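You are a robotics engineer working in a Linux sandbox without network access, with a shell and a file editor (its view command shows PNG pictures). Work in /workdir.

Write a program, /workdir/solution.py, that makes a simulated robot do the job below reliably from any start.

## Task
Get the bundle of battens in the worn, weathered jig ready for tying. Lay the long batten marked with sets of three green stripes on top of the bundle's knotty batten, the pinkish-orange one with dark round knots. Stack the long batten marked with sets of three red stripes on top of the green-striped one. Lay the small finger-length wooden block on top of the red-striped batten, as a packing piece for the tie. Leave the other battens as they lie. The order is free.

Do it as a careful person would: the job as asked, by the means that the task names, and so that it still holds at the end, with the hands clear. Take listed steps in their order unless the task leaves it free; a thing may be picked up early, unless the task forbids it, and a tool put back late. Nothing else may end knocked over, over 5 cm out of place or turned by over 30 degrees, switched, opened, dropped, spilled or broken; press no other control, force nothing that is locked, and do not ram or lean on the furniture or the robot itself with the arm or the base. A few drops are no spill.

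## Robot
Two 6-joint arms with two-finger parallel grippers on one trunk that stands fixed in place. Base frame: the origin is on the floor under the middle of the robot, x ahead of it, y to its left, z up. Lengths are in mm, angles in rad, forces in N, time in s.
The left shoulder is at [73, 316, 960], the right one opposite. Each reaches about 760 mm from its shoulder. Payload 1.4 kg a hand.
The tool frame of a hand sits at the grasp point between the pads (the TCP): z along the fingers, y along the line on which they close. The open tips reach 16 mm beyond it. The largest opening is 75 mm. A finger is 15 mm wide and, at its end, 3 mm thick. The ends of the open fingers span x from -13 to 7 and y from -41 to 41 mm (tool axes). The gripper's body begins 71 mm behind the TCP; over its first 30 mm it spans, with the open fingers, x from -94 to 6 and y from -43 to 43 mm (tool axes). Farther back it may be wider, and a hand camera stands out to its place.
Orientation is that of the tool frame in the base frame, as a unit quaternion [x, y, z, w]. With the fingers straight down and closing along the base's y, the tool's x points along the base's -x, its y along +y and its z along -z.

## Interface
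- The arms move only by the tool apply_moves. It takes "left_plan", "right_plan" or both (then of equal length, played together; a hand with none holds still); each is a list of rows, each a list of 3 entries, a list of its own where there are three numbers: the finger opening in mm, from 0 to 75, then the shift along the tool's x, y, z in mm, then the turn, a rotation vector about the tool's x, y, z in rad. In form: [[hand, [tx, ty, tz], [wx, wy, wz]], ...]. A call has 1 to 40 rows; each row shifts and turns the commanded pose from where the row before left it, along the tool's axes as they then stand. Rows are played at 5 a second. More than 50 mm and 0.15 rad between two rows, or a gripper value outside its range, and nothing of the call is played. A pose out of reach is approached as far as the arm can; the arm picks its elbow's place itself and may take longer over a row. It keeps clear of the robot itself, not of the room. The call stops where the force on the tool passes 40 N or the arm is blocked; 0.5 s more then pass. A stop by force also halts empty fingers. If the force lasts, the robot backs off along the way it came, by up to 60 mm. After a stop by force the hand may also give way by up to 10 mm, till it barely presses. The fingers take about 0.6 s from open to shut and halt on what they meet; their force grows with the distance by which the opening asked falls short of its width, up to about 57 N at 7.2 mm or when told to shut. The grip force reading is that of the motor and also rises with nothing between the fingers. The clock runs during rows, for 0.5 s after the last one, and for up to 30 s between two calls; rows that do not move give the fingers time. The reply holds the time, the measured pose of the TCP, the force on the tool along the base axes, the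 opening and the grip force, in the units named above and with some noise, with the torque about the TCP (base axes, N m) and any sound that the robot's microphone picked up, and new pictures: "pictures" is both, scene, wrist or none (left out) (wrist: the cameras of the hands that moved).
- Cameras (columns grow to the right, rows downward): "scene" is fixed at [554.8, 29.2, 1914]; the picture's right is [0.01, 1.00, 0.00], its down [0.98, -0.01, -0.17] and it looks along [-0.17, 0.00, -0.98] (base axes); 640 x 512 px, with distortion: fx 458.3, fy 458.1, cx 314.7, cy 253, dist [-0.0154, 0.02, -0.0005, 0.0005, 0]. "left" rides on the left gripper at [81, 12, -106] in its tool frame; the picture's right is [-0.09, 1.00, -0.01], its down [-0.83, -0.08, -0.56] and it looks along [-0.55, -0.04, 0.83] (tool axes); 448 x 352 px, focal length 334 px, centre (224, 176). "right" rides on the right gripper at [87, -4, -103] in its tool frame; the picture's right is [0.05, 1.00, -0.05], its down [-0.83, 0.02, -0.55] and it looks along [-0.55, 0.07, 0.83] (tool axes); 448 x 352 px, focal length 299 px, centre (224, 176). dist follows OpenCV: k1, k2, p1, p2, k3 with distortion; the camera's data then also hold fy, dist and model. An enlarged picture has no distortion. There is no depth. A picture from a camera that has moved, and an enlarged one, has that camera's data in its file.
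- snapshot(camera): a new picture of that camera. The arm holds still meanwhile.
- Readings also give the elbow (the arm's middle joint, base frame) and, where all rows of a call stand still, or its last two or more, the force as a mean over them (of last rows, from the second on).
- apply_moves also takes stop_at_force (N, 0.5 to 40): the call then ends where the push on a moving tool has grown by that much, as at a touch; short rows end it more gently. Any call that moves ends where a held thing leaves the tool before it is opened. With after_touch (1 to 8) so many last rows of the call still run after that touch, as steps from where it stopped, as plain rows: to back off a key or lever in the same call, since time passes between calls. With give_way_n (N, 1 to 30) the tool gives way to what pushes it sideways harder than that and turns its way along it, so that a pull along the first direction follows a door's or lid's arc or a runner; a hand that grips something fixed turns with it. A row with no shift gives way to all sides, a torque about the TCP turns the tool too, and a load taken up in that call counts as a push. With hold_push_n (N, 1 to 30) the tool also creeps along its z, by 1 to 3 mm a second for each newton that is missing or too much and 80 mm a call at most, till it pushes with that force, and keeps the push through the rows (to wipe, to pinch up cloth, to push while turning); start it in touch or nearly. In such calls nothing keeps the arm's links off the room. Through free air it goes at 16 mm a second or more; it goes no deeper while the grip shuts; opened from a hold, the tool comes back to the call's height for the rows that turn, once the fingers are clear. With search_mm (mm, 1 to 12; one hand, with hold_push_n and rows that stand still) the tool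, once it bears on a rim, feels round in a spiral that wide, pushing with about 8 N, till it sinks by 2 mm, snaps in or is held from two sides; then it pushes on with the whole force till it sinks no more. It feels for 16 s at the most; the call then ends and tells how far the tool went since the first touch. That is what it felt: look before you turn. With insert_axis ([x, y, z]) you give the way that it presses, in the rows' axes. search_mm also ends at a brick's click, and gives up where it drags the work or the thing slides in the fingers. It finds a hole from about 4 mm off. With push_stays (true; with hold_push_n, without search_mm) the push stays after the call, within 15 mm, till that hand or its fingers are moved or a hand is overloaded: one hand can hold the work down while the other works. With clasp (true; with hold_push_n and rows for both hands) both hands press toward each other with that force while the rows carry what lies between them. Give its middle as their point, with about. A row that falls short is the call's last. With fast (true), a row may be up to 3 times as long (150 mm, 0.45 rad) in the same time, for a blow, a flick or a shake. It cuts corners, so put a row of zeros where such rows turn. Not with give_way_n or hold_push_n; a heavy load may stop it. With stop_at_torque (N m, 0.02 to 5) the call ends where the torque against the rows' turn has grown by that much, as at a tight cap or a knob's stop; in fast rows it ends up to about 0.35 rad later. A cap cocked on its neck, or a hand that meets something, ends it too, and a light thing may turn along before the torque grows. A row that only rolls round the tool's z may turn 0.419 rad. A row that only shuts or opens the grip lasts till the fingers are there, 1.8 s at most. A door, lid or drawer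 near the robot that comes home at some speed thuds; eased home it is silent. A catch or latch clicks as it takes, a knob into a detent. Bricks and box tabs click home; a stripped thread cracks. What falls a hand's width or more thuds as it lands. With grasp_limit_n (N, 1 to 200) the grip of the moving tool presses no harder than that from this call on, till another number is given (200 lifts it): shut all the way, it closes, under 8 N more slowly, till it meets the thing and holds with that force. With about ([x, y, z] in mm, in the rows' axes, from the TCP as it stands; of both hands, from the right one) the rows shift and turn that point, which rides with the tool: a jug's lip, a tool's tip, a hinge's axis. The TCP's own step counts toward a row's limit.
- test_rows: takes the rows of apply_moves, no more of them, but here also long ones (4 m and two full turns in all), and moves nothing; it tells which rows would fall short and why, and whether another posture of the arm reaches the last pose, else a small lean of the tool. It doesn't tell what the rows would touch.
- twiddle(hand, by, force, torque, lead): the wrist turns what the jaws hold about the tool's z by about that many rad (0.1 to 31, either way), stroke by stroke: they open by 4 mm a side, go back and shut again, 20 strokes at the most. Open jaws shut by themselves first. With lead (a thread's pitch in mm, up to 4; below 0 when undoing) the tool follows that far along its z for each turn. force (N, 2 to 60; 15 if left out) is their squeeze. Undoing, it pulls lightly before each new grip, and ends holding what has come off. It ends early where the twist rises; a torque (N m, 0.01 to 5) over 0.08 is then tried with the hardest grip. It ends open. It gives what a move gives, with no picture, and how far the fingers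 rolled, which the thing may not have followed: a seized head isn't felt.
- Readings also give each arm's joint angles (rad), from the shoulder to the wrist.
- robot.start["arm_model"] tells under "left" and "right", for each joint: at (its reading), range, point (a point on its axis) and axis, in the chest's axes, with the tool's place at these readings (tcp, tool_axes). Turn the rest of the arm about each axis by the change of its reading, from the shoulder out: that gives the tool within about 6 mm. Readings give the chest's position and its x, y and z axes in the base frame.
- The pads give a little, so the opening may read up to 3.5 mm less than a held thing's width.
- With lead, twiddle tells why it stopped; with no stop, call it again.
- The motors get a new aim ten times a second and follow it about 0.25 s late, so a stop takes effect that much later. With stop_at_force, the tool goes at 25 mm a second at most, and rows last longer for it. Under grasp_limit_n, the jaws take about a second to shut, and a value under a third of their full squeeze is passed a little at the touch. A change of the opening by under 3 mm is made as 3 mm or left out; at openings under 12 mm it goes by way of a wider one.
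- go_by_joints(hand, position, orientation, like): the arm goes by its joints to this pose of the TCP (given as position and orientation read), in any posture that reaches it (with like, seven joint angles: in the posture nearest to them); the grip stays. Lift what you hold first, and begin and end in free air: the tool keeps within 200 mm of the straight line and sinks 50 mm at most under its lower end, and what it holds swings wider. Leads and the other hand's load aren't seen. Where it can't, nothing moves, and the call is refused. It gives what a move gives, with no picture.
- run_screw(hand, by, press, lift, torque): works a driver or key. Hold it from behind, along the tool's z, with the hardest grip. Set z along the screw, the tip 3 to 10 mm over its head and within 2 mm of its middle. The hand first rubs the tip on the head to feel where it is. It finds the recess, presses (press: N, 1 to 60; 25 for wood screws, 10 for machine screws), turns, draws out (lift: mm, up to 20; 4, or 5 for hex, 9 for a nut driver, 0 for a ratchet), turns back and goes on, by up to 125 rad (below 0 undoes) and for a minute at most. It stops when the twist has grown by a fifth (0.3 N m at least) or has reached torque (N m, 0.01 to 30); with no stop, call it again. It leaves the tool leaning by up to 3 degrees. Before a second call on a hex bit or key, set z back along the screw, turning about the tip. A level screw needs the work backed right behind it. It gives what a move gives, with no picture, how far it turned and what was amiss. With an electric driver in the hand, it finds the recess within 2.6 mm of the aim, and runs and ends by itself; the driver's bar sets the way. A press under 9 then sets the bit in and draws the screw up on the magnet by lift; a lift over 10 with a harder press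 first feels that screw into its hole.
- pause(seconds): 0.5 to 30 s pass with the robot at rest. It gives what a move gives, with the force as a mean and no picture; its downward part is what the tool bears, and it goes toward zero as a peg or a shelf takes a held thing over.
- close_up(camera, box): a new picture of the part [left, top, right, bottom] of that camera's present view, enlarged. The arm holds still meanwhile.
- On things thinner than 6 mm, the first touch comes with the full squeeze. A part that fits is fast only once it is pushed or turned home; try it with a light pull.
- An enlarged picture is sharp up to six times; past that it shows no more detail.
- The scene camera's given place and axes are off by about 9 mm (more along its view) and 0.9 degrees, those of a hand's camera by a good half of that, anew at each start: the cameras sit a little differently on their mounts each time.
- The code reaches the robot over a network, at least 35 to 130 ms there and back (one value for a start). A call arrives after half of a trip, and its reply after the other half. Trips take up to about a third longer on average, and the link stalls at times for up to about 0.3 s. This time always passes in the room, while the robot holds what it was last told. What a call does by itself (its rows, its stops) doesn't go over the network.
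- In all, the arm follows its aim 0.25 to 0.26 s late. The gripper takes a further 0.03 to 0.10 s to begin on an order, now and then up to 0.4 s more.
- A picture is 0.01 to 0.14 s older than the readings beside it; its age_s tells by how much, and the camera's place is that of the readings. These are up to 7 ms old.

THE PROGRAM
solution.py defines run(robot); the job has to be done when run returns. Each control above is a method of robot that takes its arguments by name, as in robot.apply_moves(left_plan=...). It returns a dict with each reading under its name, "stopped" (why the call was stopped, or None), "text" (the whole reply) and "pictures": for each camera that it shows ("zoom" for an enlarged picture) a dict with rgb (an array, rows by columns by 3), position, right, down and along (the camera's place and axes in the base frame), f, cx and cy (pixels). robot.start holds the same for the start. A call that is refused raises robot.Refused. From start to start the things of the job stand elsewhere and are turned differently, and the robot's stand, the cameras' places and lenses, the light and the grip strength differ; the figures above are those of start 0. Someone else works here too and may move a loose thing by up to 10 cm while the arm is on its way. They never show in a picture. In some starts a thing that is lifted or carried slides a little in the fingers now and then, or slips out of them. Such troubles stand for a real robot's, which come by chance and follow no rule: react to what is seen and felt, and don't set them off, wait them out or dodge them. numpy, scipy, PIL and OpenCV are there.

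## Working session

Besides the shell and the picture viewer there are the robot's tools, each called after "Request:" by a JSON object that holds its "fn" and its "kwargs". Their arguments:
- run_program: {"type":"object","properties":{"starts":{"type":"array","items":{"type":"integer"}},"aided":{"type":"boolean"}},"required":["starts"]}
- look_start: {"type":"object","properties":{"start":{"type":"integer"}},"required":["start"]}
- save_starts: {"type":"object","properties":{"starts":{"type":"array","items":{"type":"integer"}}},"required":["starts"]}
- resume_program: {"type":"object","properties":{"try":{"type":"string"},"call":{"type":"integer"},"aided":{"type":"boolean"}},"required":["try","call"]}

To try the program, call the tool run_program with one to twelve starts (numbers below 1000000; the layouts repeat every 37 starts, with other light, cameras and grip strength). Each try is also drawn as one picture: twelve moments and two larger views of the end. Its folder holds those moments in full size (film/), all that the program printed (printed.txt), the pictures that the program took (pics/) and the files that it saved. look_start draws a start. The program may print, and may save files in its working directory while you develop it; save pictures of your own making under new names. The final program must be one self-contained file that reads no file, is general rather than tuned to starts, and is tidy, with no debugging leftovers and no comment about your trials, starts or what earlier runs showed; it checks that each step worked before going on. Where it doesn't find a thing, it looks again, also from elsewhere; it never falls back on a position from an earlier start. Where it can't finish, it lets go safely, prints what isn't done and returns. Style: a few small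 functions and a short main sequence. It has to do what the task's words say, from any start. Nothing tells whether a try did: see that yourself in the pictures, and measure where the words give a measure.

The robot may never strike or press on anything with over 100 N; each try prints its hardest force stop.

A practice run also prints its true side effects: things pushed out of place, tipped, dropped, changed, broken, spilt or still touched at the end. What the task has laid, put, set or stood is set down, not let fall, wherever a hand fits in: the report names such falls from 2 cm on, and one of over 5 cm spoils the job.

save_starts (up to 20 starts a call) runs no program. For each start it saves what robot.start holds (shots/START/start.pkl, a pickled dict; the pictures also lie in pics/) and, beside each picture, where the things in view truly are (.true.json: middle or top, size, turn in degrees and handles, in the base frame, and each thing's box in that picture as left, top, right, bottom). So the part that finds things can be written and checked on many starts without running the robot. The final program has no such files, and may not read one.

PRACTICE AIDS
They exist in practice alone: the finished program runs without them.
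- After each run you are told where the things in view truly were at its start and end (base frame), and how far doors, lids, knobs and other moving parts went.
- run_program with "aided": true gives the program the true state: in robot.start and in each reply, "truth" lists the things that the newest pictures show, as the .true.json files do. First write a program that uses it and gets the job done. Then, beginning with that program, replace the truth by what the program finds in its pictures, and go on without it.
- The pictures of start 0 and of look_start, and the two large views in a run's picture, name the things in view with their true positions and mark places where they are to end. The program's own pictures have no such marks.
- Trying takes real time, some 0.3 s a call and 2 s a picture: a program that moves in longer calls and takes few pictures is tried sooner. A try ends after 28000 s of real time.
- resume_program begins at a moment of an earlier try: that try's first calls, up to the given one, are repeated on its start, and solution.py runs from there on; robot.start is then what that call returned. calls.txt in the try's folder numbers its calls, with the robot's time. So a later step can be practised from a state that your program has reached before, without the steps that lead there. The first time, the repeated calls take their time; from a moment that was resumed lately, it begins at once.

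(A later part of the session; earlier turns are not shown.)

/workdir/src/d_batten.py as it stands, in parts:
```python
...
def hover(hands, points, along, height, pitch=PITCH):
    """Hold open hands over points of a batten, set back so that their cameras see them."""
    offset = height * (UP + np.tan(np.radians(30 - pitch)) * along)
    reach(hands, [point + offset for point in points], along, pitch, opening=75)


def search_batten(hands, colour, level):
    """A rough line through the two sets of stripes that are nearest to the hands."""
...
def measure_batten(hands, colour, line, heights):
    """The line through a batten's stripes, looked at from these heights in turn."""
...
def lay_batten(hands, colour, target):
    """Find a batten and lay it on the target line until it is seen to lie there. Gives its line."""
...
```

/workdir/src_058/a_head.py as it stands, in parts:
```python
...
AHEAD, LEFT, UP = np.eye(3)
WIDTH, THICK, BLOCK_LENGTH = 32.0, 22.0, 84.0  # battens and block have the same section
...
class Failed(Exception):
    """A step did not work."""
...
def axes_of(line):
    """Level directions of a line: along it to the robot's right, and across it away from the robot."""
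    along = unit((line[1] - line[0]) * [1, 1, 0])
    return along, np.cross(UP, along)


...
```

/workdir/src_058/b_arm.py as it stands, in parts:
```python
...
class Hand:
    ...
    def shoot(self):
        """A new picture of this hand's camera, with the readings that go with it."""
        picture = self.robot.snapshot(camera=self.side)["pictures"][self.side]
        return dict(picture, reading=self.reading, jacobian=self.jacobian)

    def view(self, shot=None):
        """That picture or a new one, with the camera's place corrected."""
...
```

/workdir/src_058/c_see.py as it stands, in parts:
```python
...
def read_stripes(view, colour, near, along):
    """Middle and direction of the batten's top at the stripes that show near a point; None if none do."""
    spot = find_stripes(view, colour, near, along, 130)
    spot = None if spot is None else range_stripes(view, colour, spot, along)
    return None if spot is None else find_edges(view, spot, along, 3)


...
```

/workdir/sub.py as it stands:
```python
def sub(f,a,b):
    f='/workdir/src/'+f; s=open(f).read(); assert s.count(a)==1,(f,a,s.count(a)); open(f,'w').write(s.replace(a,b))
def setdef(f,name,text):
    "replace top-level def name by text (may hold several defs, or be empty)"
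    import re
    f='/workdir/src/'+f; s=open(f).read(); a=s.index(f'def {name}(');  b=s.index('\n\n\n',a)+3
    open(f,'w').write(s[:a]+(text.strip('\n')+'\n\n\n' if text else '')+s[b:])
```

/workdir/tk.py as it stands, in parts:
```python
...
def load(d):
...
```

```bash
cd /workdir && cat src/d_batten.py src/f_main.py
```

```text
def scene_view(robot, near, span):
    """The scene camera's enlarged picture of the surroundings of a point."""
    scene = robot.start["pictures"]["scene"]
    corners = project(scene, near + span * np.array([[1, 1, 0], [1, -1, 0], [-1, 1, 0], [-1, -1, 0]]))
    size = np.array(scene["rgb"].shape[1::-1])
    low = np.clip(corners.min(0), 0, size - 120)
    box = np.r_[low, np.clip(corners.max(0), low + 120, size)]
    return robot.close_up(camera="scene", box=box.astype(int).tolist())["pictures"]["zoom"]


def search_views(hand, near, span):
    """Pictures of an area: the scene camera's, then the hand's from one place after another."""
    yield scene_view(hand.robot, near, span)
    for (ahead, pitch), aside in itertools.product(((380, -15), (500, -28)), (0, -0.6, 0.6)):
        pose = np.array([ahead, near[1] + aside * span, TRAVEL_HEIGHT]), tool_frame(-AHEAD, 0, pitch)
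        if hand.command_for(*pose):
            move({hand: pose})
            yield hand.view()


def first_found(finds, what):
    """The first of the finds that is not None."""
    for found in finds:
        if found is not None:
            return found
    raise Failed(f"{what} was not found")


# ---------------------------------------------------------------- battens

def hover(hands, points, along, height, pitch=PITCH):
    """Hold open hands over points of a batten, set back so that their cameras see them."""
    offset = height * (UP + np.tan(np.radians(30 - pitch)) * along)
    reach(hands, [point + offset for point in points], along, pitch, opening=75)


def search_batten(hands, colour, level):
    """A rough line through the two sets of stripes that are nearest to the hands."""
    park(hands)
    line, near = [], np.array([500.0, 400.0, level])
    for hand in hands:
        views = search_views(hand, near, SET_SPACING / 2)
        line.append(first_found((find_stripes(view, colour, near, -LEFT, SET_SPACING / 2) for view in views),
                                f"the {colour}-striped batten"))
        near = line[0] - SET_SPACING * LEFT
    stand_by(hands)
    return np.array(line)


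def sight_stripes(hand, colour, near, along):
    """The batten's top at the stripes, its direction and the picture; from here, or else from elsewhere."""
    for aside in (None, 0, 50, -50):
        if aside is not None:
            hover([hand], [near + 40 * along + aside * np.cross(UP, along)], along, 100)
        shot = hand.shoot()
        found = read_stripes(hand.view(shot), colour, near, along)
        if found:
            return *found, shot
    raise Failed(f"the {hand.side} hand does not see the {colour} stripes")


def measure_batten(hands, colour, line, heights):
    """The line through a batten's stripes, looked at from these heights in turn."""
    for height in heights:
        along, _ = axes_of(line)
        hover(hands, line, along, height)
        line = np.array([sight_stripes(hand, colour, point, along)[0] for hand, point in zip(hands, line)])
    return line


def calibrate_cameras(hands, line):
    """Correct each camera's place by its own fingertips, which show dark against the bundle."""
    along, across = axes_of(line)
    backdrops = []
    for aside in (-75, -50, 20, 45):
        hover(hands, line + aside * across - 50 * along, along, 50)
        views = [hand.view() for hand in hands]
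        backdrops.append([view["rgb"][..., 0] for view in views])
    for hand, view, backdrop in zip(hands, views, np.max(backdrops, 0).astype(np.float32)):
        tips = hand.tip + hand.turn.apply([[5, -39.5, 0], [5, 39.5, 0]])
        seen = [find_fingertip(backdrop, guess) for guess in project(view, tips)]
        fit = optimize.least_squares(lambda offset: np.ravel(project(view, tips - offset) - seen), np.zeros(3))
        print('cal', hand.side, hand.turn.inv().apply(fit.x), fit.fun)  # DBG
        if np.abs(fit.fun).max() < 4:
            hand.lens += hand.turn.inv().apply(fit.x)


def outer_stripes(view, pixels):
    """Where the outer stripes of a level set lie, if they show at these two pixels."""
    rays = np.c_[(pixels - [view["cx"], view["cy"]]) / view["f"], [1, 1]] @ [view[axis] for axis in AXES]
    rays /= -rays[:, 2:]
    return view["position"] + rays * 2 * STRIPE_PITCH / np.linalg.norm(rays[1] - rays[0])


def calibrate_wrists(hands, line):
    """Find the wrists' offsets with which all views of the green batten agree on where it lies."""
    along, _ = axes_of(line)
    sightings = {hand: [] for hand in hands}
    for pitch, height in itertools.product((-PITCH, PITCH), (100, 45)):
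        hover(hands, line, along, height, pitch)
        for hand, point in zip(hands, line):
            spot, direction, shot = sight_stripes(hand, "green", point, along)
            sightings[hand].append((shot, project(hand.view(shot), spot + np.outer([-1, 1], STRIPE_PITCH * direction))))

    def misfit(offsets):
        hands[0].offsets[4:], hands[1].offsets[4:] = np.split(offsets, 2)
        ends = np.array([[outer_stripes(hand.view(shot), pixels) for shot, pixels in sightings[hand]]
                         for hand in hands])
        middles = ends.mean((1, 2))
        skews = np.diff(ends, axis=2) @ axes_of(middles)[1]
        return np.r_[np.ravel(ends.mean(2) - middles[:, None]), 2 * skews.ravel(), 20 * offsets]

    offsets = optimize.least_squares(misfit, np.zeros(6), loss="soft_l1").x
    print('twist', np.degrees(offsets), np.abs(misfit(offsets)).max().round(1), misfit(offsets).std().round(1))  # DBG
    if misfit(offsets).std() > 3:
        misfit(np.zeros(6))
        raise Failed("the views of the green-striped batten do not agree")


def knot_search(hand, point, along):
    """What the hand finds of the knotty batten from one place over the bundle after another."""
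    for back, aside in itertools.product((-60, 40, 110), (-45, 0, 45)):
        hover([hand], [point + back * along + aside * np.cross(UP, along)], along, 80)
        yield read_knotty(hand.view(), point - THICK * UP, along, back)


def find_knotty(hands, green):
    """The line of the knotty batten beside the green one's, measured from close above it."""
    along, _ = axes_of(green)
    line = np.array([first_found(knot_search(hand, point, along), "a knot") for hand, point in zip(hands, green)])
    print('knots', (line - green) @ np.c_[axes_of(green)])  # DBG
    for span in (14, 5):
        hover(hands, line, along, 42)
        for hand, point in zip(hands, line):
            view = hand.view()
            found = read_knotty(view, point, along)
            point[:] = find_edges(view, point, along, span)[0] if found is None else found
        print('knotty', line.ravel())  # DBG
    return line


def straddle(hands, line, deep):
    """Hold the fingers, no wider open than need be, just before a batten or deep beside it. Gives the larger lean."""
    middles = line - THICK / 2 * UP
    turns = frames_for(hands, middles, axes_of(line)[0])
    leans = np.abs([tilts_of(turn)[0] for turn in turns])
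    depths = GRIP_DEPTH - THICK / 2 + (leans - SQUARE_LEAN).clip(0) / 2 if deep else -THICK - leans / 4
    tips = middles + [turn.apply(depth * UP) for turn, depth in zip(turns, depths)]
    move(dict(zip(hands, zip(tips, turns))), opening=WIDTH + 12 + min(leans.max() / 4, 7), speed=8 if deep else 15)
    return leans.max()


def take_batten(hands, line, handier):
    """Grip a batten. Fingers that lack room, or lean so far that they could roll it over, first slide it aside."""
    straddle(hands, line, deep=False)
    settle(hands, 1.5)
    lean = straddle(hands, line, deep=True)
    if home_in(hands, 2) > 7 or lean > SQUARE_LEAN + 1:
        straddle(hands, handier - 10 * UP, deep=True)  # the soft wrists lag and ride up
        lags = np.array([hand.tip - hand.goal[0] for hand in hands]) @ AHEAD
        print('lags', round(lean), lags)  # DBG
        straddle(hands, handier + np.outer(lags + 4, AHEAD), deep=True)
        settle(hands, 2)
    grip(hands)


def carry_batten(hands, target):
    """Lift the held batten, carry it over the target line and set it down there."""
    along, across = axes_of(target)
    start = np.array([hand.tip for hand in hands])
    rest = target + (THICK - GRIP_DEPTH) * UP
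    lengthwise = (rest - start) @ along
    rest -= np.outer(lengthwise - lengthwise.mean(), along)
    lift = max((rest - start)[:, 2].mean(), 0) * (UP - across / 3) + 18 * UP
    for hand, load in zip(hands, (BATTEN_WEIGHT, 0.0)):  # the left hand holds the middle
        hand.relax()
        hand.load = load
    for points, speed, tolerance in ((start + lift, 10, 4), (rest + 18 * UP, 12, 2), (rest + 7 * UP, 4, 0.9)):
        reach(hands, points, along, speed=speed)
        settle(hands, tolerance)
        check_hold(hands)
    set_down(hands)
    reach(hands, rest - 35 * hands[0].turn.apply(UP), along, speed=10)


def survey(hands):
    """Calibrate the hands and give the line of the knotty batten."""
    green = measure_batten(hands, "green", search_batten(hands, "green", TRAVEL_HEIGHT - 100), (95,))
    calibrate_cameras(hands, green)
    calibrate_wrists(hands, measure_batten(hands, "green", green, (60,)))
    return find_knotty(hands, measure_batten(hands, "green", green, (70, 45)))


def lay_batten(hands, colour, target):
    """Find a batten and lay it on the target line until it is seen to lie there. Gives its line."""
    _, across = axes_of(target)
    line = measure_batten(hands, colour, search_batten(hands, colour, target[:, 2].mean()), (80, 45))
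    aim = target.copy()
    for _ in range(ATTEMPTS):
        aside, above = ((line - target - THICK * UP) @ np.c_[across, UP]).T
        print('error', colour, aside, above)  # DBG
        if np.abs(aside).max() < 4 and np.abs(above).max() < 9:
            return line
        if np.abs(aside).max() < 10:
            aim -= np.outer(aside / 2, across)
        beside = above.max() < -THICK / 2
        take_batten(hands, line, line + np.outer(BESIDE_BUNDLE - aside, across) if beside else line)
        print('gaps', [hand.gap for hand in hands], [round(tilts_of(hand.turn)[0]) for hand in hands])  # DBG
        carry_batten(hands, aim)
        line = measure_batten(hands, colour, aim + THICK * UP, (45,))
    raise Failed(f"the {colour}-striped batten does not lie in its place")


# ---------------------------------------------------------------- job

def persist(step, hands, *details):
    """Do a step; after a mishap begin it anew. Every step first lets go safely and parks the hands."""
    for _ in range(ATTEMPTS):
        try:
            return step(hands, *details)
        except Failed as mishap:
            print(f"{step.__name__}: {mishap}")
    raise Failed(f"{step.__name__} was given up")


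def run(robot):
    hands = Hand(robot, "left"), Hand(robot, "right")
    undone = ["green-striped batten on the knotty one", "red-striped batten on the green one", "block on the red one"]
    try:
        knotty = persist(survey, hands)
        green = persist(lay_batten, hands, "green", knotty)
        undone.pop(0)
        red = persist(lay_batten, hands, "red", green)
        undone.pop(0)
        handover = persist(sight_handover, hands, red)
        persist(place_block, hands, Jig(hands[1], knotty), red, handover)
    except Failed:
        print("Not done:", "; ".join(undone))
    with contextlib.suppress(Failed):
        persist(park, hands)
```

```bash
cd /workdir && python - <<'E'
from PIL import Image
d='runs/058_start384/pics/'
names=['006_zoom','007_zoom','068_zoom','069_zoom','011_left','073_left','075_left','000_scene']
ims=[Image.open(d+n+'.png').convert('RGB').resize((480,400)) for n in names]
o=Image.new('RGB',(480*4,800))
for i,im in enumerate(ims):o.paste(im,(480*(i%4),400*(i//4)))
o.save('pics/o.png')
E
cat src/b_arm.py; cat runs/058_start384/pics/068_zoom.json; sed -n 60,80p runs/058_start384/calls.txt | cut -c1-200
```

```text
# ---------------------------------------------------------------- arms

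class Hand:
    """One arm. Its poses are those of the fingertips: (point, rotation)."""

    def __init__(self, robot, side):
        self.robot, self.side = robot, side
        self.outward = LEFT if side == "left" else -LEFT
        self.model = {key: np.array(value) for key, value in robot.start["arm_model"][side].items()}
        self.offsets = np.zeros(7)  # true joint angles beyond the readings
        self.lens = np.zeros(3)  # true place of the camera beyond the given one, tool axes
        self.opening = 75.0
        self.read(robot.start)
        self.resync()

    def read(self, reply):
        tcp = np.array(reply[f"{self.side}_position"])
        turn = Rotation.from_quat(reply[f"{self.side}_orientation"])
        self.reading, self.gap = (tcp, turn), reply[f"{self.side}_opening"]
        self.jacobian = self.forward(np.array(reply[f"{self.side}_joint angles"]))[2]
        tcp, self.turn = nudged(self.reading, self.jacobian @ self.offsets)
        self.tip = tcp + self.turn.apply(TIP)

    def resync(self):
        """Go on from where the arm is read to be."""
        self.commanded, self.goal = self.reading, (self.tip, self.turn)
        self.relax()

    def relax(self):
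        self.load = 0.0  # weight that the commands allow for
        self.trim = np.zeros(6)  # shift and turn that cancel the tracking error

    def holds(self):
        return self.opening == 0 and self.gap > THICK / 2

    def forward(self, joints):
        """TCP, orientation and Jacobian at these joint angles."""
        turn, shift, axes, points = np.eye(3), np.array(self.robot.start["chest position"]), [], []
        for axis, point, angle in zip(self.model["axis"], self.model["point"], joints - self.model["at"]):
            axes.append(turn @ axis)
            points.append(turn @ point + shift)
            turn = turn @ cv2.Rodrigues(axis * angle)[0]
            shift = points[-1] - turn @ point
        tcp = turn @ self.model["tcp"] + shift
        return tcp, Rotation.from_matrix(turn @ self.model["tool_axes"].T), np.c_[np.cross(axes, tcp - points), axes].T

    def command_for(self, point, turn, slack=0.5):
        """The TCP pose to command so that the sagging arm comes to this pose; None if it is out of reach by slack."""
        point, turn = nudged((point, turn), self.trim)
        tcp = point - turn.apply(TIP)
        wrist = tcp + turn.apply(WRIST)
        if wrist[0] < TRUNK[0] - slack and abs(wrist[1]) < TRUNK[1]:
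            return None
        margin = np.array([0.05, 0.05, 0, 0.25, 0.02, 0.05, 0.04])
        low, high = self.model["range"].T + self.offsets
        joints = np.array([0, 0.6, 0, 1.5, 1, 1.57, 0])
        for allowed in [0.5] * 24 + [slack]:
            got, got_turn, jacobian = self.forward(joints)
            error = np.r_[tcp - got, 200 * (turn * got_turn.inv()).as_rotvec()]
            if np.linalg.norm(error) < allowed:
                return self.forward(joints - self.offsets + jacobian[2] * self.load / STIFFNESS)[:2]
            jacobian[3:] *= 200
            step = jacobian.T @ np.linalg.solve(jacobian @ jacobian.T + 30 * np.eye(6), error)
            joints += step / max(1, 2 * np.abs(step).max())
            joints = np.clip(joints, low + margin, high - margin)
        return None

    def rows_to(self, command, count):
        """Rows that lead to a TCP pose, which becomes the commanded one."""
        points, turns = between(self.commanded, command, count)
        self.commanded = command
        steps, spin = turns[:-1].inv().apply(np.diff(points, axis=0)), (turns[0].inv() * turns[1]).as_rotvec()
        return [[self.opening, step.tolist(), spin.tolist()] for step in steps]

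    def shoot(self):
        """A new picture of this hand's camera, with the readings that go with it."""
        picture = self.robot.snapshot(camera=self.side)["pictures"][self.side]
        return dict(picture, reading=self.reading, jacobian=self.jacobian)

    def view(self, shot=None):
        """That picture or a new one, with the camera's place corrected."""
        shot = shot or self.shoot()
        tcp, turn = nudged(shot["reading"], shot["jacobian"] @ self.offsets)
        fix = turn * shot["reading"][1].inv()
        position = tcp + fix.apply(shot["position"] - shot["reading"][0]) + turn.apply(self.lens)
        return dict(shot, position=position, **{axis: fix.apply(shot[axis]) for axis in AXES})


def move(goals, opening=None, speed=40.0):
    """Move hands together in straight lines to their goals {hand: pose}, at speed mm a row."""
    commands = {hand: hand.command_for(*pose, slack=30) for hand, pose in goals.items()}
    if None in commands.values():
        raise Failed("a place is out of reach")
    count = max(distance(hand.commanded, command) for hand, command in commands.items()) // speed + 1
    plans = {}
    for hand, command in commands.items():
        hand.goal, hand.opening = goals[hand], hand.opening if opening is None else float(opening)
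        rest = [[hand.opening, [0, 0, 0], [0, 0, 0]]]
        plans[f"{hand.side}_plan"] = hand.rows_to(command, min(int(count), 39)) + rest
    try:
        reply = hand.robot.apply_moves(**plans)
    except hand.robot.Refused as refusal:
        reply = dict(hand.robot.pause(seconds=0.5), stopped=str(refusal))
    print(*[l for l in reply["text"].splitlines() if not l.startswith(("time_s", "left_", "right_", "chest", "stops so")) and "joints allow" not in l], end="")  # DBG
    for hand in goals:
        hand.read(reply)
        if f"{hand.side} hand out of reach" in reply["text"]:  # the next rows go on from the turn that it got to
            hand.commanded = hand.commanded[0], hand.reading[1]
    if reply["stopped"] or any(float(mm) > 6 for mm in re.findall(r"short by ([\d.]+) mm", reply["text"])):
        for hand in goals:
            hand.resync()
        raise Failed(f"a move was stopped: {reply['stopped']}") if reply["stopped"] else FellShort("a move fell short")


def shift(hands, offset=0.0, **how):
    """Move hands by an offset from their last goals."""
    move({hand: (hand.goal[0] + offset, hand.goal[1]) for hand in hands}, **how)


def home_in(hands, tolerance, rounds=5):
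    """Trim the commands until the readings are at the goals, above all sideways. Gives the distance that is left."""
    gains, before = np.full(len(hands), 0.7), 0.0
    for _ in range(rounds):
        errors = np.array([np.r_[h.goal[0] - h.tip, (h.goal[1] * h.turn.inv()).as_rotvec()] for h in hands])
        if np.linalg.norm(hands[0].turn.inv().apply(errors[:, :3]) * [0.3, 1, 0.5], axis=1).max() < tolerance:
            break
        if sum(hand.holds() for hand in hands) == 2:  # hands on one batten can only roll it, together
            errors[:, 3:] = errors[:, 3:].mean(0) * LEFT
        gains[((errors + 0.7 * before) * before).sum(1) < -8] /= 2  # a stretched arm overshoots
        before = errors
        for hand, gain, error in zip(hands, gains, errors):
            hand.trim = np.clip(hand.trim + gain * error, -TRIM_LIMIT, TRIM_LIMIT)
        shift(hands, speed=2)
    return max(np.linalg.norm(hand.goal[0] - hand.tip) for hand in hands)


def settle(hands, tolerance):
    if home_in(hands, tolerance) > 8 and home_in(hands, tolerance, rounds=2) > 10:
        raise Failed("a hand is held up")


def frame_for(hand, point, heading, pitch, liked=0):
    """The tool frame for a point on or over a batten: leant, or else skewed, until there is some reach to spare."""
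    leans = sorted(range(-34, 60, 2), key=lambda lean: abs(lean - liked))
    for skew, lean in itertools.product(range(0, 25, 6), leans):
        turn = tool_frame(turned(heading, skew), lean, pitch)
        if all(hand.command_for(point + spare, turn) for spare in (8 * (AHEAD + UP), turn.apply(20 * UP), -8 * AHEAD)):
            return turn
    raise Failed("a place is out of reach")


def frames_for(hands, points, heading, pitch=PITCH):
    """Such frames for all of these hands. They lean alike, but a free hand leans far only if it has to."""
    leans = [tilts_of(frame_for(hand, point, heading, pitch))[0] for hand, point in zip(hands, points)]
    liked = min(max(leans, key=abs), np.inf if hands[0].holds() else SQUARE_LEAN)
    return [frame_for(hand, point, heading, pitch, liked) for hand, point in zip(hands, points)]


def reach(hands, points, heading, pitch=PITCH, **how):
    """Bring the fingertips to points on or over a batten."""
    move(dict(zip(hands, zip(points, frames_for(hands, points, heading, pitch)))), **how)


def rise(hand, height=TRAVEL_HEIGHT):
    """Draw a hand back along its fingers and then up, as far as it gets toward this height."""
    for way in (-RETREAT * hand.turn.apply(UP), 250 * UP):
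        for point in np.linspace(hand.goal[0] + way, hand.goal[0], 25, endpoint=False):
            if point[2] < height and hand.command_for(point, hand.goal[1]):
                with contextlib.suppress(FellShort):
                    move({hand: (point, hand.goal[1])})
                break


def stand_by(hands, ahead=330, aside=350):
    turn = tool_frame(-AHEAD, 0, PITCH)
    move({hand: (ahead * AHEAD + aside * hand.outward + TRAVEL_HEIGHT * UP, turn) for hand in hands})


def park(hands):
    """Take the hands up and aside, out of the scene camera's view of the work."""
    let_go(hands)
    for hand in hands:
        hand.relax()
        rise(hand)
    stand_by(hands)
    stand_by(hands, 170, 520)
    for hand in hands:
        if distance((hand.tip, hand.turn), hand.goal) > 15:
            print('resync', hand.side, hand.tip - hand.goal[0])  # DBG
            hand.resync()


def check_hold(hands):
    if not all(hand.holds() for hand in hands):
        raise Failed("the fingers do not hold it")


def grip(hands):
    shift(hands, opening=0)
    check_hold(hands)


def set_down(hands):
    """Lower what the hands hold by the last millimetres, until they press lightly, and open them."""
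    for hand in hands:
        hand.load = -1.0
    shift(hands, -7 * UP, speed=4)
    shift(hands, opening=min(max(hand.gap for hand in hands) + 14, 75))
    for hand in hands:
        hand.relax()


def let_go(hands):
    """After a mishap: lower whatever is still held until it rests on something, and open the hands."""
    holding = sinking = [hand for hand in hands if hand.holds()]
    with contextlib.suppress(Failed):
        while sinking:
            heights = {hand: hand.tip[2] for hand in sinking}
            shift(sinking, -25 * UP, speed=5)
            sinking = [hand for hand in sinking if hand.tip[2] < heights[hand] - 8]
    if holding:
        move({hand: (hand.tip, hand.turn) for hand in holding}, opening=60, speed=8)


{"position": [1001.2, -508.5, 1190.0], "right": [0.6773, 0.7357, 0.0], "down": [0.2333, -0.2148, -0.9484], "along": [-0.6977, 0.6424, -0.3171], "f": 1047.4, "cx": 43.3, "cy": 231.0, "age_s": 0.079}60 50.8 s close_up
61 51.0 s close_up
62 53.3 s apply_moves
63 58.0 s apply_moves
64 58.1 s snapshot
65 59.5 s apply_moves
66 59.5 s snapshot
67 60.8 s apply_moves
68 60.9 s snapshot
69 62.5 s apply_moves
70 62.6 s snapshot
71 63.6 s apply_moves
72 64.5 s apply_moves
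73 69.1 s apply_moves
74 71.3 s apply_moves
75 71.4 s close_up
76 71.6 s close_up
77 73.9 s apply_moves
78 78.5 s apply_moves
79 78.6 s snapshot
80 79.8 s apply_moves
```

View /workdir/pics/o.png

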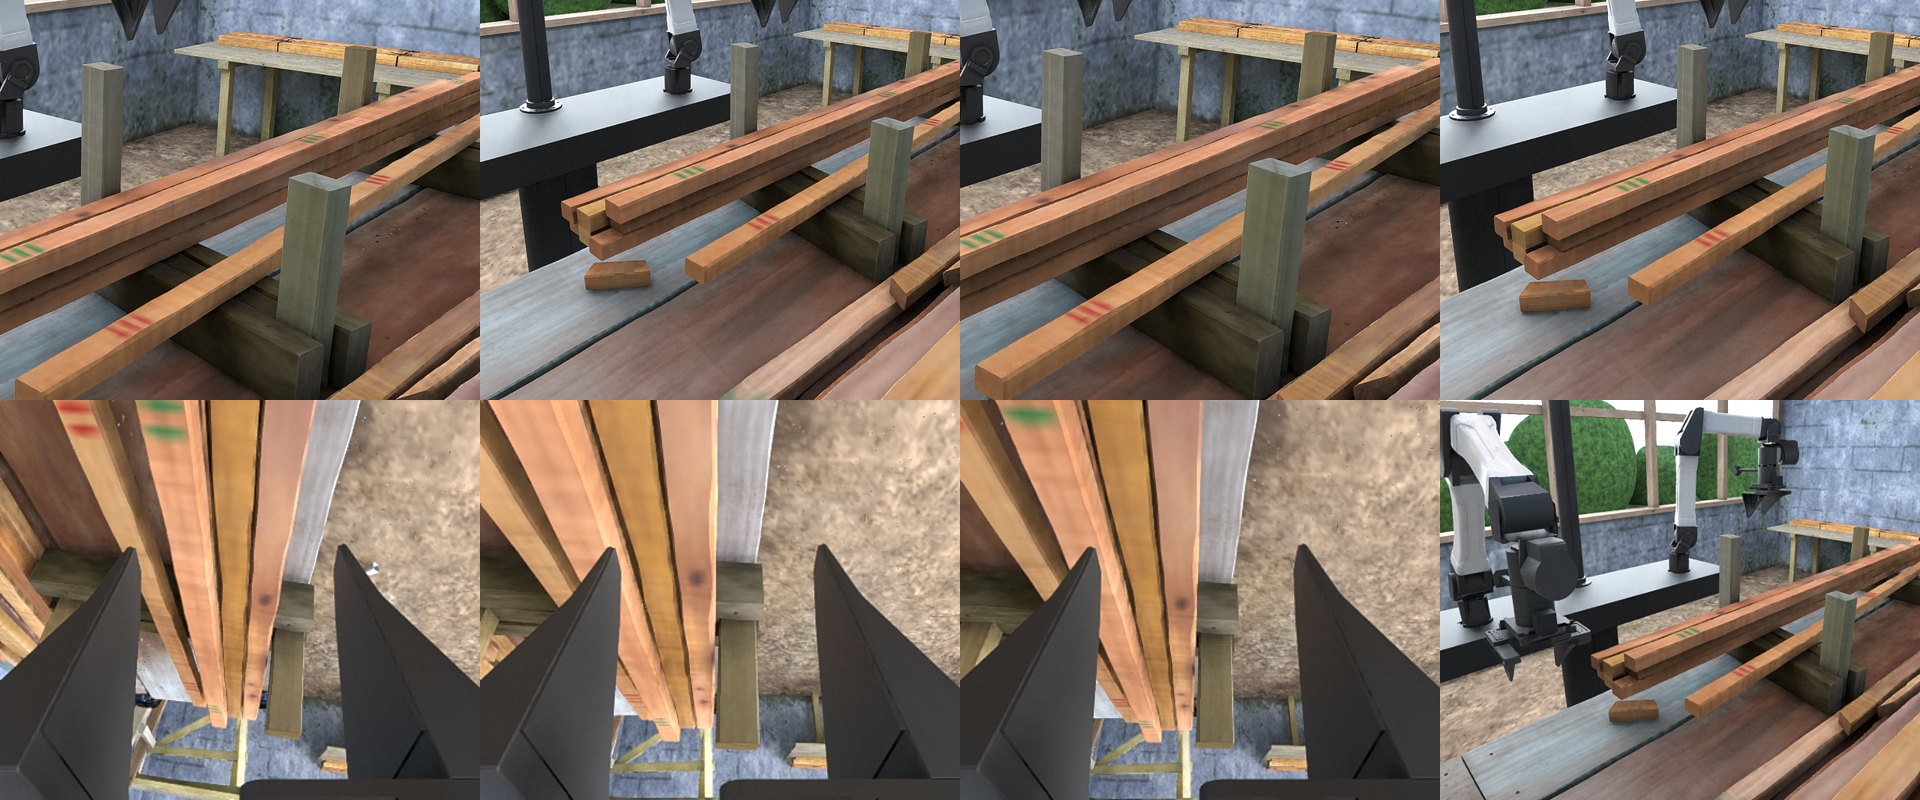

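```bash
cd /workdir && python - <<'E'
import glob,json,re,numpy as np
seen={}
for f in sorted(glob.glob('runs/*_start*/pics/000_scene.json')+glob.glob('shots/*/pics/000_scene.json')):
    m=re.search(r'start(\d+)|shots/(\d+)',f); s=int(m.group(1) or m.group(2))
    seen[s]=(json.load(open(f)),f)
rows=[]
for s,(j,f) in seen.items():
    p=np.array(j['position']); d=p-[500,400,880]
    rows.append((round(np.hypot(*d[:2])/d[2],2),s,s%37,p.round().tolist(),f.split('/pics')[0]))
rows.sort(reverse=True)
print(len(rows))
for r in rows[:40]:print(r)
E
cat build.sh; cat src/z_dev.py; cat sub.py
```

```text
256
(np.float64(3.35), 384, 14, [1001.0, -508.0, 1190.0], 'runs/058_start384')
(np.float64(2.01), 6, 6, [187.0, -1030.0, 1607.0], 'shots/6')
(np.float64(2.0), 51, 14, [724.0, -623.0, 1404.0], 'shots/51')
(np.float64(1.92), 5, 5, [733.0, -611.0, 1420.0], 'shots/5')
(np.float64(1.9), 347, 14, [755.0, -576.0, 1412.0], 'runs/049_start347')
(np.float64(1.87), 125, 14, [577.0, -1307.0, 1794.0], 'shots/125')
(np.float64(1.83), 88, 14, [737.0, -578.0, 1430.0], 'shots/88')
(np.float64(1.77), 108, 34, [87.0, -609.0, 1497.0], 'shots/108')
(np.float64(1.74), 182, 34, [895.0, -531.0, 1461.0], 'shots/182')
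(np.float64(1.63), 43, 6, [735.0, -1267.0, 1916.0], 'shots/43')
(np.float64(1.56), 376, 6, [489.0, -1285.0, 1959.0], 'runs/058_start376')
(np.float64(1.51), 14, 14, [864.0, -1140.0, 1930.0], 'shots/14')
(np.float64(1.44), 310, 14, [588.0, -1189.0, 1988.0], 'runs/051_start310')
(np.float64(1.36), 117, 6, [888.0, -401.0, 1536.0], 'shots/117')
(np.float64(1.3), 375, 5, [438.0, -546.0, 1606.0], 'runs/058_start375')
(np.float64(1.28), 339, 6, [438.0, -851.0, 1855.0], 'runs/048_start339')
(np.float64(0.95), 367, 34, [936.0, -225.0, 1682.0], 'runs/056_start367')
(np.float64(0.94), 80, 6, [753.0, -595.0, 1970.0], 'shots/80')
(np.float64(0.87), 374, 4, [237.0, -413.0, 1857.0], 'runs/056_start374')
(np.float64(0.87), 357, 24, [156.0, -472.0, 1957.0], 'runs/055_start357')
(np.float64(0.85), 112, 1, [202.0, -382.0, 1860.0], 'shots/112')
(np.float64(0.83), 360, 27, [190.0, -387.0, 1901.0], 'runs/048_start360')
(np.float64(0.83), 99, 25, [295.0, -434.0, 1920.0], 'shots/99')
(np.float64(0.8), 326, 30, [242.0, -331.0, 1844.0], 'runs/047_start326')
(np.float64(0.78), 153, 5, [554.0, -286.0, 1757.0], 'shots/153')
(np.float64(0.77), 97, 23, [460.0, -392.0, 1909.0], 'shots/97')
(np.float64(0.77), 20, 20, [246.0, -311.0, 1854.0], 'shots/20')
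(np.float64(0.75), 333, 0, [634.0, -267.0, 1790.0], 'runs/048_start333')
(np.float64(0.74), 144, 33, [108.0, -452.0, 2145.0], 'shots/144')
(np.float64(0.73), 27, 27, [320.0, -344.0, 1928.0], 'shots/27')
(np.float64(0.72), 370, 0, [259.0, -228.0, 1813.0], 'runs/056_start370')
(np.float64(0.71), 353, 20, [353.0, -505.0, 2174.0], 'runs/055_start353')
(np.float64(0.71), 44, 7, [255.0, -290.0, 1910.0], 'runs/022_start44')
(np.float64(0.7), 344, 11, [165.0, -462.0, 2202.0], 'runs/054_start344')
(np.float64(0.7), 87, 13, [174.0, -252.0, 1924.0], 'shots/87')
(np.float64(0.7), 41, 4, [101.0, -205.0, 1918.0], 'runs/022_start41')
(np.float64(0.69), 382, 12, [546.0, -260.0, 1833.0], 'runs/058_start382')
(np.float64(0.69), 300, 4, [92.0, -192.0, 1916.0], 'runs/044_start300')
(np.float64(0.69), 26, 26, [176.0, -145.0, 1795.0], 'shots/26')
(np.float64(0.68), 337, 4, [98.0, -174.0, 1912.0], 'runs/048_start337')
#!/bin/bash
cd /workdir
if [ "$1" = final ]; then cat src/[a-y]_*.py | grep -v '# DBG' > solution.py; else cat src/*.py > solution.py; fi
python -c "import solution" && wc -l solution.py
# ---- development harness
import pickle, traceback
np.set_printoptions(precision=1, suppress=True, linewidth=200)
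_run = run; _move = move; _view = Hand.view; VIEWS = []; _scene = scene_view
_shoot = Hand.shoot
def _v(self):
    v = _shoot(self); VIEWS.append(dict(self.view(v), side=self.side, tip=self.tip, turn=self.turn.as_quat(), gap=self.gap)); print('view', len(VIEWS) - 1, self.side); return v
Hand.shoot = _v
def scene_view(*a):
    v = _scene(*a); VIEWS.append(dict(v, side='scene')); print('view', len(VIEWS) - 1, 'scene'); return v
def move(goals, **k):
    import sys
    f = sys._getframe(1); names = []
    while f and f.f_code.co_name != 'run': names.append(f.f_code.co_name); f = f.f_back
    try: _move(goals, **k)
    finally:
        print('  mv', '<'.join(names[:3]), *[f"| {h.side[0]} {goals[h][0].round()} e{h.tip - goals[h][0]} r{np.degrees((h.turn * goals[h][1].inv()).as_rotvec())} t{h.trim[:3].round()} ln{np.degrees(np.arcsin(goals[h][1].as_matrix()[2, 1])):.0f} g{h.gap}" for h in goals])
def run(robot):
    import io, contextlib
    out = io.StringIO()
    try:
        with contextlib.redirect_stdout(out): _run(robot)
    except Exception: out.write(traceback.format_exc()); print('EXC', traceback.format_exc()[-100:])
    open('log.txt', 'w').write(out.getvalue()); pickle.dump(VIEWS, open('views.pkl', 'wb'))

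BLOCK_ONLY = False
if BLOCK_ONLY:
    def _run(robot):
        hands = Hand(robot, "left"), Hand(robot, "right"); hand = hands[1]
        jig = Jig(hand, persist(survey, hands)); park(hands); near = None
        for _ in range(4):
            block = first_found((inspect_block(hand, jig, guess) for guess in block_guesses(hand, jig, near)), "the block")
            if plan_grasp(hand, jig, *block[:2]): break
            draw_out(hand, jig, *block); near = jig.at(FREE_SPOT)
def sub(f,a,b):
    f='/workdir/src/'+f; s=open(f).read(); assert s.count(a)==1,(f,a,s.count(a)); open(f,'w').write(s.replace(a,b))
def setdef(f,name,text):
    "replace top-level def name by text (may hold several defs, or be empty)"
    import re
    f='/workdir/src/'+f; s=open(f).read(); a=s.index(f'def {name}(');  b=s.index('\n\n\n',a)+3
    open(f,'w').write(s[:a]+(text.strip('\n')+'\n\n\n' if text else '')+s[b:])
```

```bash
cd /workdir && cat src/e_block.py
```

```text
# ---------------------------------------------------------------- block

class Jig:
    """The bundle as the right hand measures it. Local axes: along, across and up from the bench under its end."""

    BOXES = np.array([[[-900, -17, 60], [-3, 82, 104]], [[-900, -17, 104], [-10, 17, 148]]])  # bundle, new layers

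    def __init__(self, hand, knotty):
        self.along, self.across = axes_of(knotty)
        self.axes = np.array([self.along, self.across, UP])
        self.origin = knotty[1] + SET_TO_END * self.along - self.BOXES[0, 1, 2] * UP
        turn = tool_frame(-self.across, 0, PITCH)
        self.aloft = within_reach(hand, self.at([110, 35, 180]), turn) - 15 * AHEAD, turn  # room to turn either way

    def at(self, local):
        return self.origin + local @ self.axes

    def local(self, points):
        return (points - self.origin) @ self.axes.T

    def clearance(self, points):
        """The least distance of these points from the bundle; below zero if one is inside it."""
        local = self.local(points)[..., None, :]
        beyond = np.maximum(self.BOXES[:, 0] - local, local - self.BOXES[:, 1])
        return (np.linalg.norm(beyond.clip(0), axis=-1) + beyond.max(-1).clip(None, 0)).min()

    def hides(self, points, eye):
        """Whether the bundle is in the way from the eye to each of the points, or nearly."""
        eye, rays = self.local(eye), (points - eye) @ self.axes.T
        crossings = np.sort((self.BOXES + [[-5], [5]] - eye) / (rays[..., None, None, :] + 1e-9), axis=-2)
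        return (crossings[..., 0, :].max(-1) < crossings[..., 1, :].min(-1)).any(-1)


def find_patch(view, jig, tint):
    """Middle on the bench, direction and length of the sharpest patch of this tint that may be (part of) the block."""
    us, vs = np.arange(-240, 560.0), np.arange(-170, 340.0)
    grid = np.stack(np.broadcast_arrays(us, vs[:, None], 0), -1)
    faces = []
    for level in (0, THICK):  # the block fills its footprint on the level of both its bottom and its top
        wood = np.logaddexp(top_view(view, jig.origin + level * UP, jig.along, us, vs), 3.5) @ tint
        faces.append(np.where(jig.hides(jig.at(grid) + level * UP, view["position"]), np.median(wood), wood))
    wood = cv2.GaussianBlur(np.minimum(*faces), (0, 0), 2)
    slope = np.hypot(*np.gradient(wood))
    best, found = 4.0, None
    for level in np.arange(0.1, wood.max(), 0.04):
        for outline in cv2.findContours(np.uint8(wood > level), cv2.RETR_EXTERNAL, cv2.CHAIN_APPROX_NONE)[0]:
            (column, row), size, angle = cv2.minAreaRect(outline)
            score = np.percentile(slope[outline[:, 0, 1], outline[:, 0, 0]], 25) * 2 * sum(size)
            if score > best and 18 < min(size) < WIDTH + 12 and max(size) < BLOCK_LENGTH + 14 and vs[0] + row > -68:
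                direction = turned(jig.along, angle + 90 * (size[1] > size[0]))
                best, found = score, (jig.at([us[0] + column, vs[0] + row, 0]), direction, max(size))
    return found


def find_block(view, jig):
    """The block as a patch that is more red than blue or, against a brown ground, more red than green; or None."""
    return find_patch(view, jig, (1, 0, -1)) or find_patch(view, jig, (2, -2, 0))


@functools.lru_cache
def gripper_points(opening):
    """Points all round the fingers, the body and the camera, in tool axes from the fingertips."""
    points = [(x, y, -back) for x, back in ((40, 135), (70, 130), (87, 119), (104, 108)) for y in (-23, 0, 23)]
    for back in np.arange(0, 200, 5.8):
        side = opening / 2 + np.interp(back, [0, 20, 66], [3, 5, 22]) if back < 86 else 43
        rear, front = np.interp(back, [0, 50, 70], [-5, -55, -94]), 105 if back > 110 else 6
        points += itertools.product(np.linspace(rear, 6, 10), (-side, side), [-back])
        points += itertools.product((rear, front), np.linspace(-0.55, 0.55, 5) * side, [-back])
    return np.array(points)


def within_reach(hand, point, turn):
    """The point, drawn toward the robot until the hand gets there; None if it never does."""
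    points = (point - nearer * AHEAD for nearer in range(0, 240, 10))
    return next((point for point in points if hand.command_for(point + 3 * AHEAD, turn)), None)


def choose_way(hand, jig, options, room, cargo=np.zeros((1, 3))):
    """Of options (cost, opening, turn, path), the best that is within reach and has this much room beside the bundle.

    Gives its opening, turn and way, or None. The way leads along the bundle, in along the fingers, and on by the path.
    """
    ranked = []
    for cost, opening, turn, path in options:
        shape = np.r_[turn.apply(gripper_points(opening)), cargo]
        clearance = jig.clearance(path[0] + shape)
        if clearance > room and jig.local(path)[:, 2].min() + shape[:, 2].min() > -4:
            ranked.append((cost + max(16 - clearance, 0) / 3, opening, turn, path, shape))
    for _, opening, turn, path, shape in sorted(ranked, key=lambda option: option[0]):
        back = path[0] - 45 * turn.apply(UP)
        if not all(hand.command_for(stop + 3 * AHEAD, turn) for stop in (path[0], back)):
            continue
        for run_in in range(0, 200, 25):
            way = [within_reach(hand, stop, turn) for stop in (back + run_in * jig.along, back, *path)]
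            if any(stop is None for stop in way) or np.linalg.norm(way[-1] - path[-1]) > 55:
                break
            tips, tilts = between(jig.aloft, (way[0], turn), 12)
            swing = np.array([tip + tilt.apply(shape) for tip, tilt in zip(tips, tilts * turn.inv())])
            slide = np.linspace(way[:-1], way[1:], 8)[..., None, :] + shape
            if jig.clearance(swing) > 20 and jig.clearance(slide) > room:
                print(f'way{opening}', (jig.axes @ (way[-1] - path[0])).round()[:2], round(_, 1), round(jig.clearance(path[0] + shape)), run_in, jig.local(path[0]).round(), 'hlp', (Rotation.from_matrix(jig.axes) * turn * Rotation.from_euler('x', np.pi)).as_euler('ZXY', degrees=True).round() * [1, 1, -1], 'low', jig.local(swing)[..., 2].min().round())  # DBG
                return opening, turn, way
    return None


def follow(hand, turn, way, **how):
    for point in way:
        move({hand: (point, turn)}, **how)


def withdraw(hand, jig, way=()):
    """Take the hand back this way, or else up, to its place over the free bench."""
    if way:
        follow(hand, hand.goal[1], way[-2::-1])
    else:
        rise(hand, jig.aloft[0][2])
    move({hand: jig.aloft})


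def plan_look(hand, jig, near):
    """The way to see a spot from close above, or from beyond the bundle's end if it is by or under that; or None."""
    u, v, _ = jig.local(near)
    tucked = u < 70 and v < 160
    options = []
    for skew, lean, pitch in itertools.product((0, -20, 45), (0, 10, 20), (-20, -32, -45)):
        turn = tool_frame(turned(jig.along if tucked else -jig.across, skew), lean, pitch)
        point = jig.at([72, v, 40]) if tucked else near + THICK * UP + turn.apply([25, 0, -70])
        options.append(((abs(skew) + lean - pitch) / 5, 75, turn, [point]))
    return choose_way(hand, jig, options, 8)


def inspect_block(hand, jig, near):
    """The block as seen from close to this spot, or None."""
    move({hand: jig.aloft})
    for _ in range(3):
        look = plan_look(hand, jig, near)
        if look is None:
            break
        opening, turn, way = look
        follow(hand, turn, way, opening=opening)
        found = find_block(hand.view(), jig)
        print('block', *(found and (jig.local(found[0])[:2], np.degrees(np.arctan2(*(jig.axes @ found[1])[1::-1])).round(), round(found[2])) or ()))  # DBG
        withdraw(hand, jig, way)
        if found is None or np.linalg.norm(found[0] - near) < 30 and found[2] > 45:
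            return found
        near = found[0]
    return None


def block_guesses(hand, jig, near):
    """Where to look for the block: where it should be, wherever it seems to show from afar, then under the bundle."""
    if near is not None:
        yield near
    park([hand])
    sightings = (find_block(view, jig) for view in search_views(hand, jig.at([150, 90, 0]), 300))
    yield from (found[0] for found in sightings if found)
    yield from jig.at([[-40, 0, 0], [-40, 70, 0]])


def plan_grasp(hand, jig, middle, direction):
    """The way to grip the block across its middle, or None."""
    options = []
    for sense, skew, lean, pitch in itertools.product((1, -1), (0, -15, 15), (0, -10, 10), (-40, -28, -15, 0, 15)):
        turn = tool_frame(turned(sense * direction, skew), lean, pitch)
        cost = abs(skew) / 20 + abs(lean) / 10 + abs(pitch - PITCH) / 25
        options.append((cost, BLOCK_OPENING, turn, [middle + (THICK - GRIP_DEPTH) * UP]))
    outline = itertools.product(np.linspace(-0.5, 0.5, 8) * BLOCK_LENGTH, (-WIDTH / 2, WIDTH / 2), (0, GRIP_DEPTH))
    return choose_way(hand, jig, options, 9, np.array(list(outline)) @ [direction, np.cross(UP, direction), UP])


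def way_out(jig, point, first, then):
    """A path that begins at one height over a point, goes to another, out past the bundle and to the free bench."""
    u, v, _ = jig.local(point)
    return jig.at([[u, v, first], [u, v, then], [max(u, 30), v, then], FREE_SPOT + then * UP])


def pinches(jig, middle, outward, length):
    """Options that take the block by its outer end, both fingers past its corners by a bite, and pull it out."""
    for skew, lean, pitch in itertools.product(range(-36, 37, 6), (-10, 0, 10), (26, 32, 36, 40)):
        inward = turned(-outward, skew)
        turn, aside = tool_frame(inward, lean, pitch), np.cross(UP, inward)
        height = max(-turn.apply(gripper_points(75))[:, 2].min(), 7)
        for bite, offset in itertools.product(range(8, 33, 3), (0, -6, 6)):
            point = middle + length / 2 * outward + (bite + abs(skew) / 4) * inward + (offset - skew / 3) * aside
            cost = ((32 - bite) / 8) ** 2 + (skew / 28) ** 2 + (lean / 12) ** 2 + abs(offset) / 4
            yield cost, 75, turn, way_out(jig, point, height, height + 4)


def strokes(jig, middle, outward, length):
    """Options for the shut fingertips: drag the block out by its top, or else push it some way by its inner end."""
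    for heading, lean, pitch in itertools.product(range(-210, 31, 15), range(-60, 61, 12), range(-30, 31, 15)):
        turn, tilt = tool_frame(turned(jig.along, heading), lean, pitch), (lean / 40) ** 2 + (pitch / 40) ** 2
        for offset in (18 - length / 2, 0, length / 2 - 18) if tilt < 1 else ():  # only the very tips have grip
            point = middle + offset * outward - 4 * jig.along
            yield tilt + abs(offset) / 20, 0, turn, way_out(jig, point, THICK + 9, THICK - PRESS_DEPTH)
        for push in (22, 40) if jig.local(middle)[1] > FREE_SPOT[1] else ():
            path = middle + np.outer(np.array([-14, push, -14]) - length / 2, outward) + 8 * jig.along + 12 * UP
            yield 12 + tilt / 2 - push / 15, 0, turn, np.vstack([path, path[0] + 70 * jig.along + 25 * UP])


def draw_out(hand, jig, middle, direction, length):
    """Pull, drag or push the block toward the free bench."""
    block = middle, direction * np.copysign(1, direction @ jig.along), length
    options = [*pinches(jig, *block), *strokes(jig, *block)]
    opening, turn, way = first_found((choose_way(hand, jig, options, room) for room in (1, -3)), "a way to the block")
    follow(hand, turn, way[:2], opening=opening, speed=25)
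    follow(hand, turn, way[2:3], speed=6)
    if home_in([hand], 2, rounds=1) > 10:  # the hand may be touching the bundle, which it must not push
        raise Failed("the way to the block is not free")
    hand.view()  # DBG
    if opening:
        grip([hand])
        print('pinched', hand.gap)  # DBG
    follow(hand, turn, way[3:], speed=8)
    if opening:
        set_down([hand])
    hand.view()  # DBG
    hand.relax()
    withdraw(hand, jig)


def close_on(hand, point, turn):
    """Slide the open fingers down beside the block and grip it."""
    for back, speed in ((30, 25), (0, 8)):
        move({hand: (point - back * turn.apply(UP), turn)}, opening=BLOCK_OPENING, speed=speed)
        settle([hand], 2)
    hand.view()  # DBG
    grip([hand])
    hand.relax()
    print('gap', hand.gap)  # DBG


def take_block(hand, jig, turn, way):
    """Go to the block, look that it is still there, grip it and lift it."""
    move({hand: jig.aloft}, opening=75)
    follow(hand, turn, way[:2])
    found = find_block(hand.view(), jig)
    error = (found[0] - way[2]) * [1, 1, 0] if found else np.inf
    print('relook', error, found and found[2])  # DBG
    if np.linalg.norm(error) > 20:
        raise Failed("the block is no longer where it was")
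    sideways = turn.apply(LEFT) * [1, 1, 0]
    close_on(hand, way[2] + error @ sideways * sideways, turn)
    withdraw(hand, jig, way)


def carry_block(hand, point, heading, pitch):
    """Set the held block down along a batten: the fingertips at this point, the hand pitched as it took it."""
    for height, speed, tolerance in ((20, 25, 2), (7, 4, 0.9)):
        check_hold([hand])
        reach([hand], [point + height * UP], heading, pitch, speed=speed)
        settle([hand], tolerance)
    check_hold([hand])
    hand.view()  # DBG
    set_down([hand])
    reach([hand], [hand.tip - 40 * hand.turn.apply(UP)], heading, pitch, speed=10)


def find_seat(hand, near, heading):
    """The middle of the red stripes near this point, as seen from above; None if they are covered."""
    for height in (50, 80):
        hover([hand], [near], heading, height)
        found = read_stripes(hand.view(), "red", near, heading)
        if found:
            print('seat', hand.side, found[0] - near)  # DBG
            return found[0]
    return None


def lay_block(hands, jig, red):
    """Draw the block out until it can be gripped, and lay it on the nearest red stripes until it covers them."""
    hand, seat, along, near = hands[1], red[1], axes_of(red)[0], None
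    park(hands)
    for _ in range(2 * ATTEMPTS):
        seat = find_seat(hand, seat, along)
        if seat is None:
            return
        block = first_found((inspect_block(hand, jig, guess) for guess in block_guesses(hand, jig, near)), "the block")
        grasp = plan_grasp(hand, jig, *block[:2])
        near = None if grasp else jig.at(FREE_SPOT)
        if grasp:
            _, turn, way = grasp
            take_block(hand, jig, turn, way)
            carry_block(hand, seat + (THICK - GRIP_DEPTH) * UP, along, tilts_of(turn)[1])
        else:
            draw_out(hand, jig, *block)
    raise Failed("the block does not lie on the red-striped batten")


@contextlib.contextmanager
def past_post(hand, line):
    """Take the left hand round the jig's tall post to the right end of a line, and back afterwards. Gives its pitch."""
    along, across = axes_of(line)
    pitch = np.interp(line[1] @ LEFT, [-150, -40], [-35, -17])  # the farther it reaches over, the flatter it lies
    detour = line + np.outer([120, -40], along) + 60 * across
    stops = np.array([line[0], *detour, line[1]]) + 45 * UP
    route = [{hand: (stop, frame_for(hand, stop, -along, pitch))} for stop in stops]
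    for goal in route:
        move(goal, opening=0)
    try:
        yield pitch
    finally:
        move(route.pop(), speed=10)
        for goal in reversed(route):
            move(goal, opening=0, speed=25)


def sight_handover(hands, red):
    """Where the left hand finds the stripes that the right hand will lay the block on; None if it cannot get there."""
    park(hands)
    with contextlib.suppress(Failed), past_post(hands[0], red):
        return find_seat(hands[0], red[1], -axes_of(red)[0])
    return None


def centre_block(hands, seat, handover):
    """With the left hand, move the block from the handover on to its seat, turning round so as to lay it square."""
    hand, line, middle = hands[0], np.array([seat, handover]), handover + THICK / 2 * UP
    along, across = axes_of(line)
    park(hands)
    with past_post(hand, line) as pitch:
        close_on(hand, middle, frame_for(hand, middle, -along, pitch))
        height = (hand.tip - handover) @ UP
    for heading in (-across, along):
        reach([hand], [hand.goal[0]], heading, pitch, speed=25)
    carry_block(hand, seat + SET_TO_MIDDLE * along + height * UP, along, pitch)


def place_block(hands, jig, red, handover):
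    """Bring the block from hand to hand until it covers the stripes in the middle of the red batten."""
    for _ in range(ATTEMPTS):
        park(hands)
        seat = find_seat(hands[0], red[0], axes_of(red)[0])
        if seat is None:
            return
        lay_block(hands, jig, red)
        if handover is None:
            print("The block lies near the red-striped batten's end, where the left hand cannot take it on.")
            return
        centre_block(hands, seat, handover)
    raise Failed("the block does not stay on the red-striped batten")
```

```bash
cd /workdir && cat > ed.py <<'E'
from sub import *
setdef('d_batten.py','sight_stripes','''
def sight_stripes(hand, colour, near, along):
    """The batten's top at the stripes, its direction and the picture; from here, or else from elsewhere."""
    for back, aside in ((0, 0), (40, 0), (40, 50), (40, -50), (120, 20), (-60, 0)):
        spot = near + back * along + aside * np.cross(UP, along)
        if back:
            hover([hand], [spot], along, 100)
        shot = hand.shoot()
        found = read_stripes(hand.view(shot), colour, spot, along)
        if found:
            return *found, shot
    raise Failed(f"the {hand.side} hand does not see the {colour} stripes")
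''')
sub('d_batten.py','''def lay_batten(hands, colour, target):
    """Find a batten and lay it on the target line until it is seen to lie there. Gives its line."""
    _, across = axes_of(target)
    line = measure_batten(hands, colour, search_batten(hands, colour, target[:, 2].mean()), (80, 45))
''','''def lay_batten(hands, colour, target, higher):
    """Find a batten, about so much higher than the target line, and lay it there until it is seen to. Gives its line."""
    _, across = axes_of(target)
    line = measure_batten(hands, colour, search_batten(hands, colour, target[:, 2].mean() + higher), (80 - higher, 45))
''')
sub('d_batten.py','''"""Find a batten, about so much higher than the target line, and lay it there until it is seen to. Gives its line."""''','''"""Lay a batten on the target line, from about so much higher, until it is seen to lie there. Gives its line."""''')
sub('f_main.py','"green", knotty)','"green", knotty, THICK)')
sub('f_main.py','"red", green)','"red", green, -2 * THICK)')
E
python ed.py && ./build.sh && awk 'length>120 && !/DBG/' src/[a-y]*.py
```

```text
1039 solution.py
```

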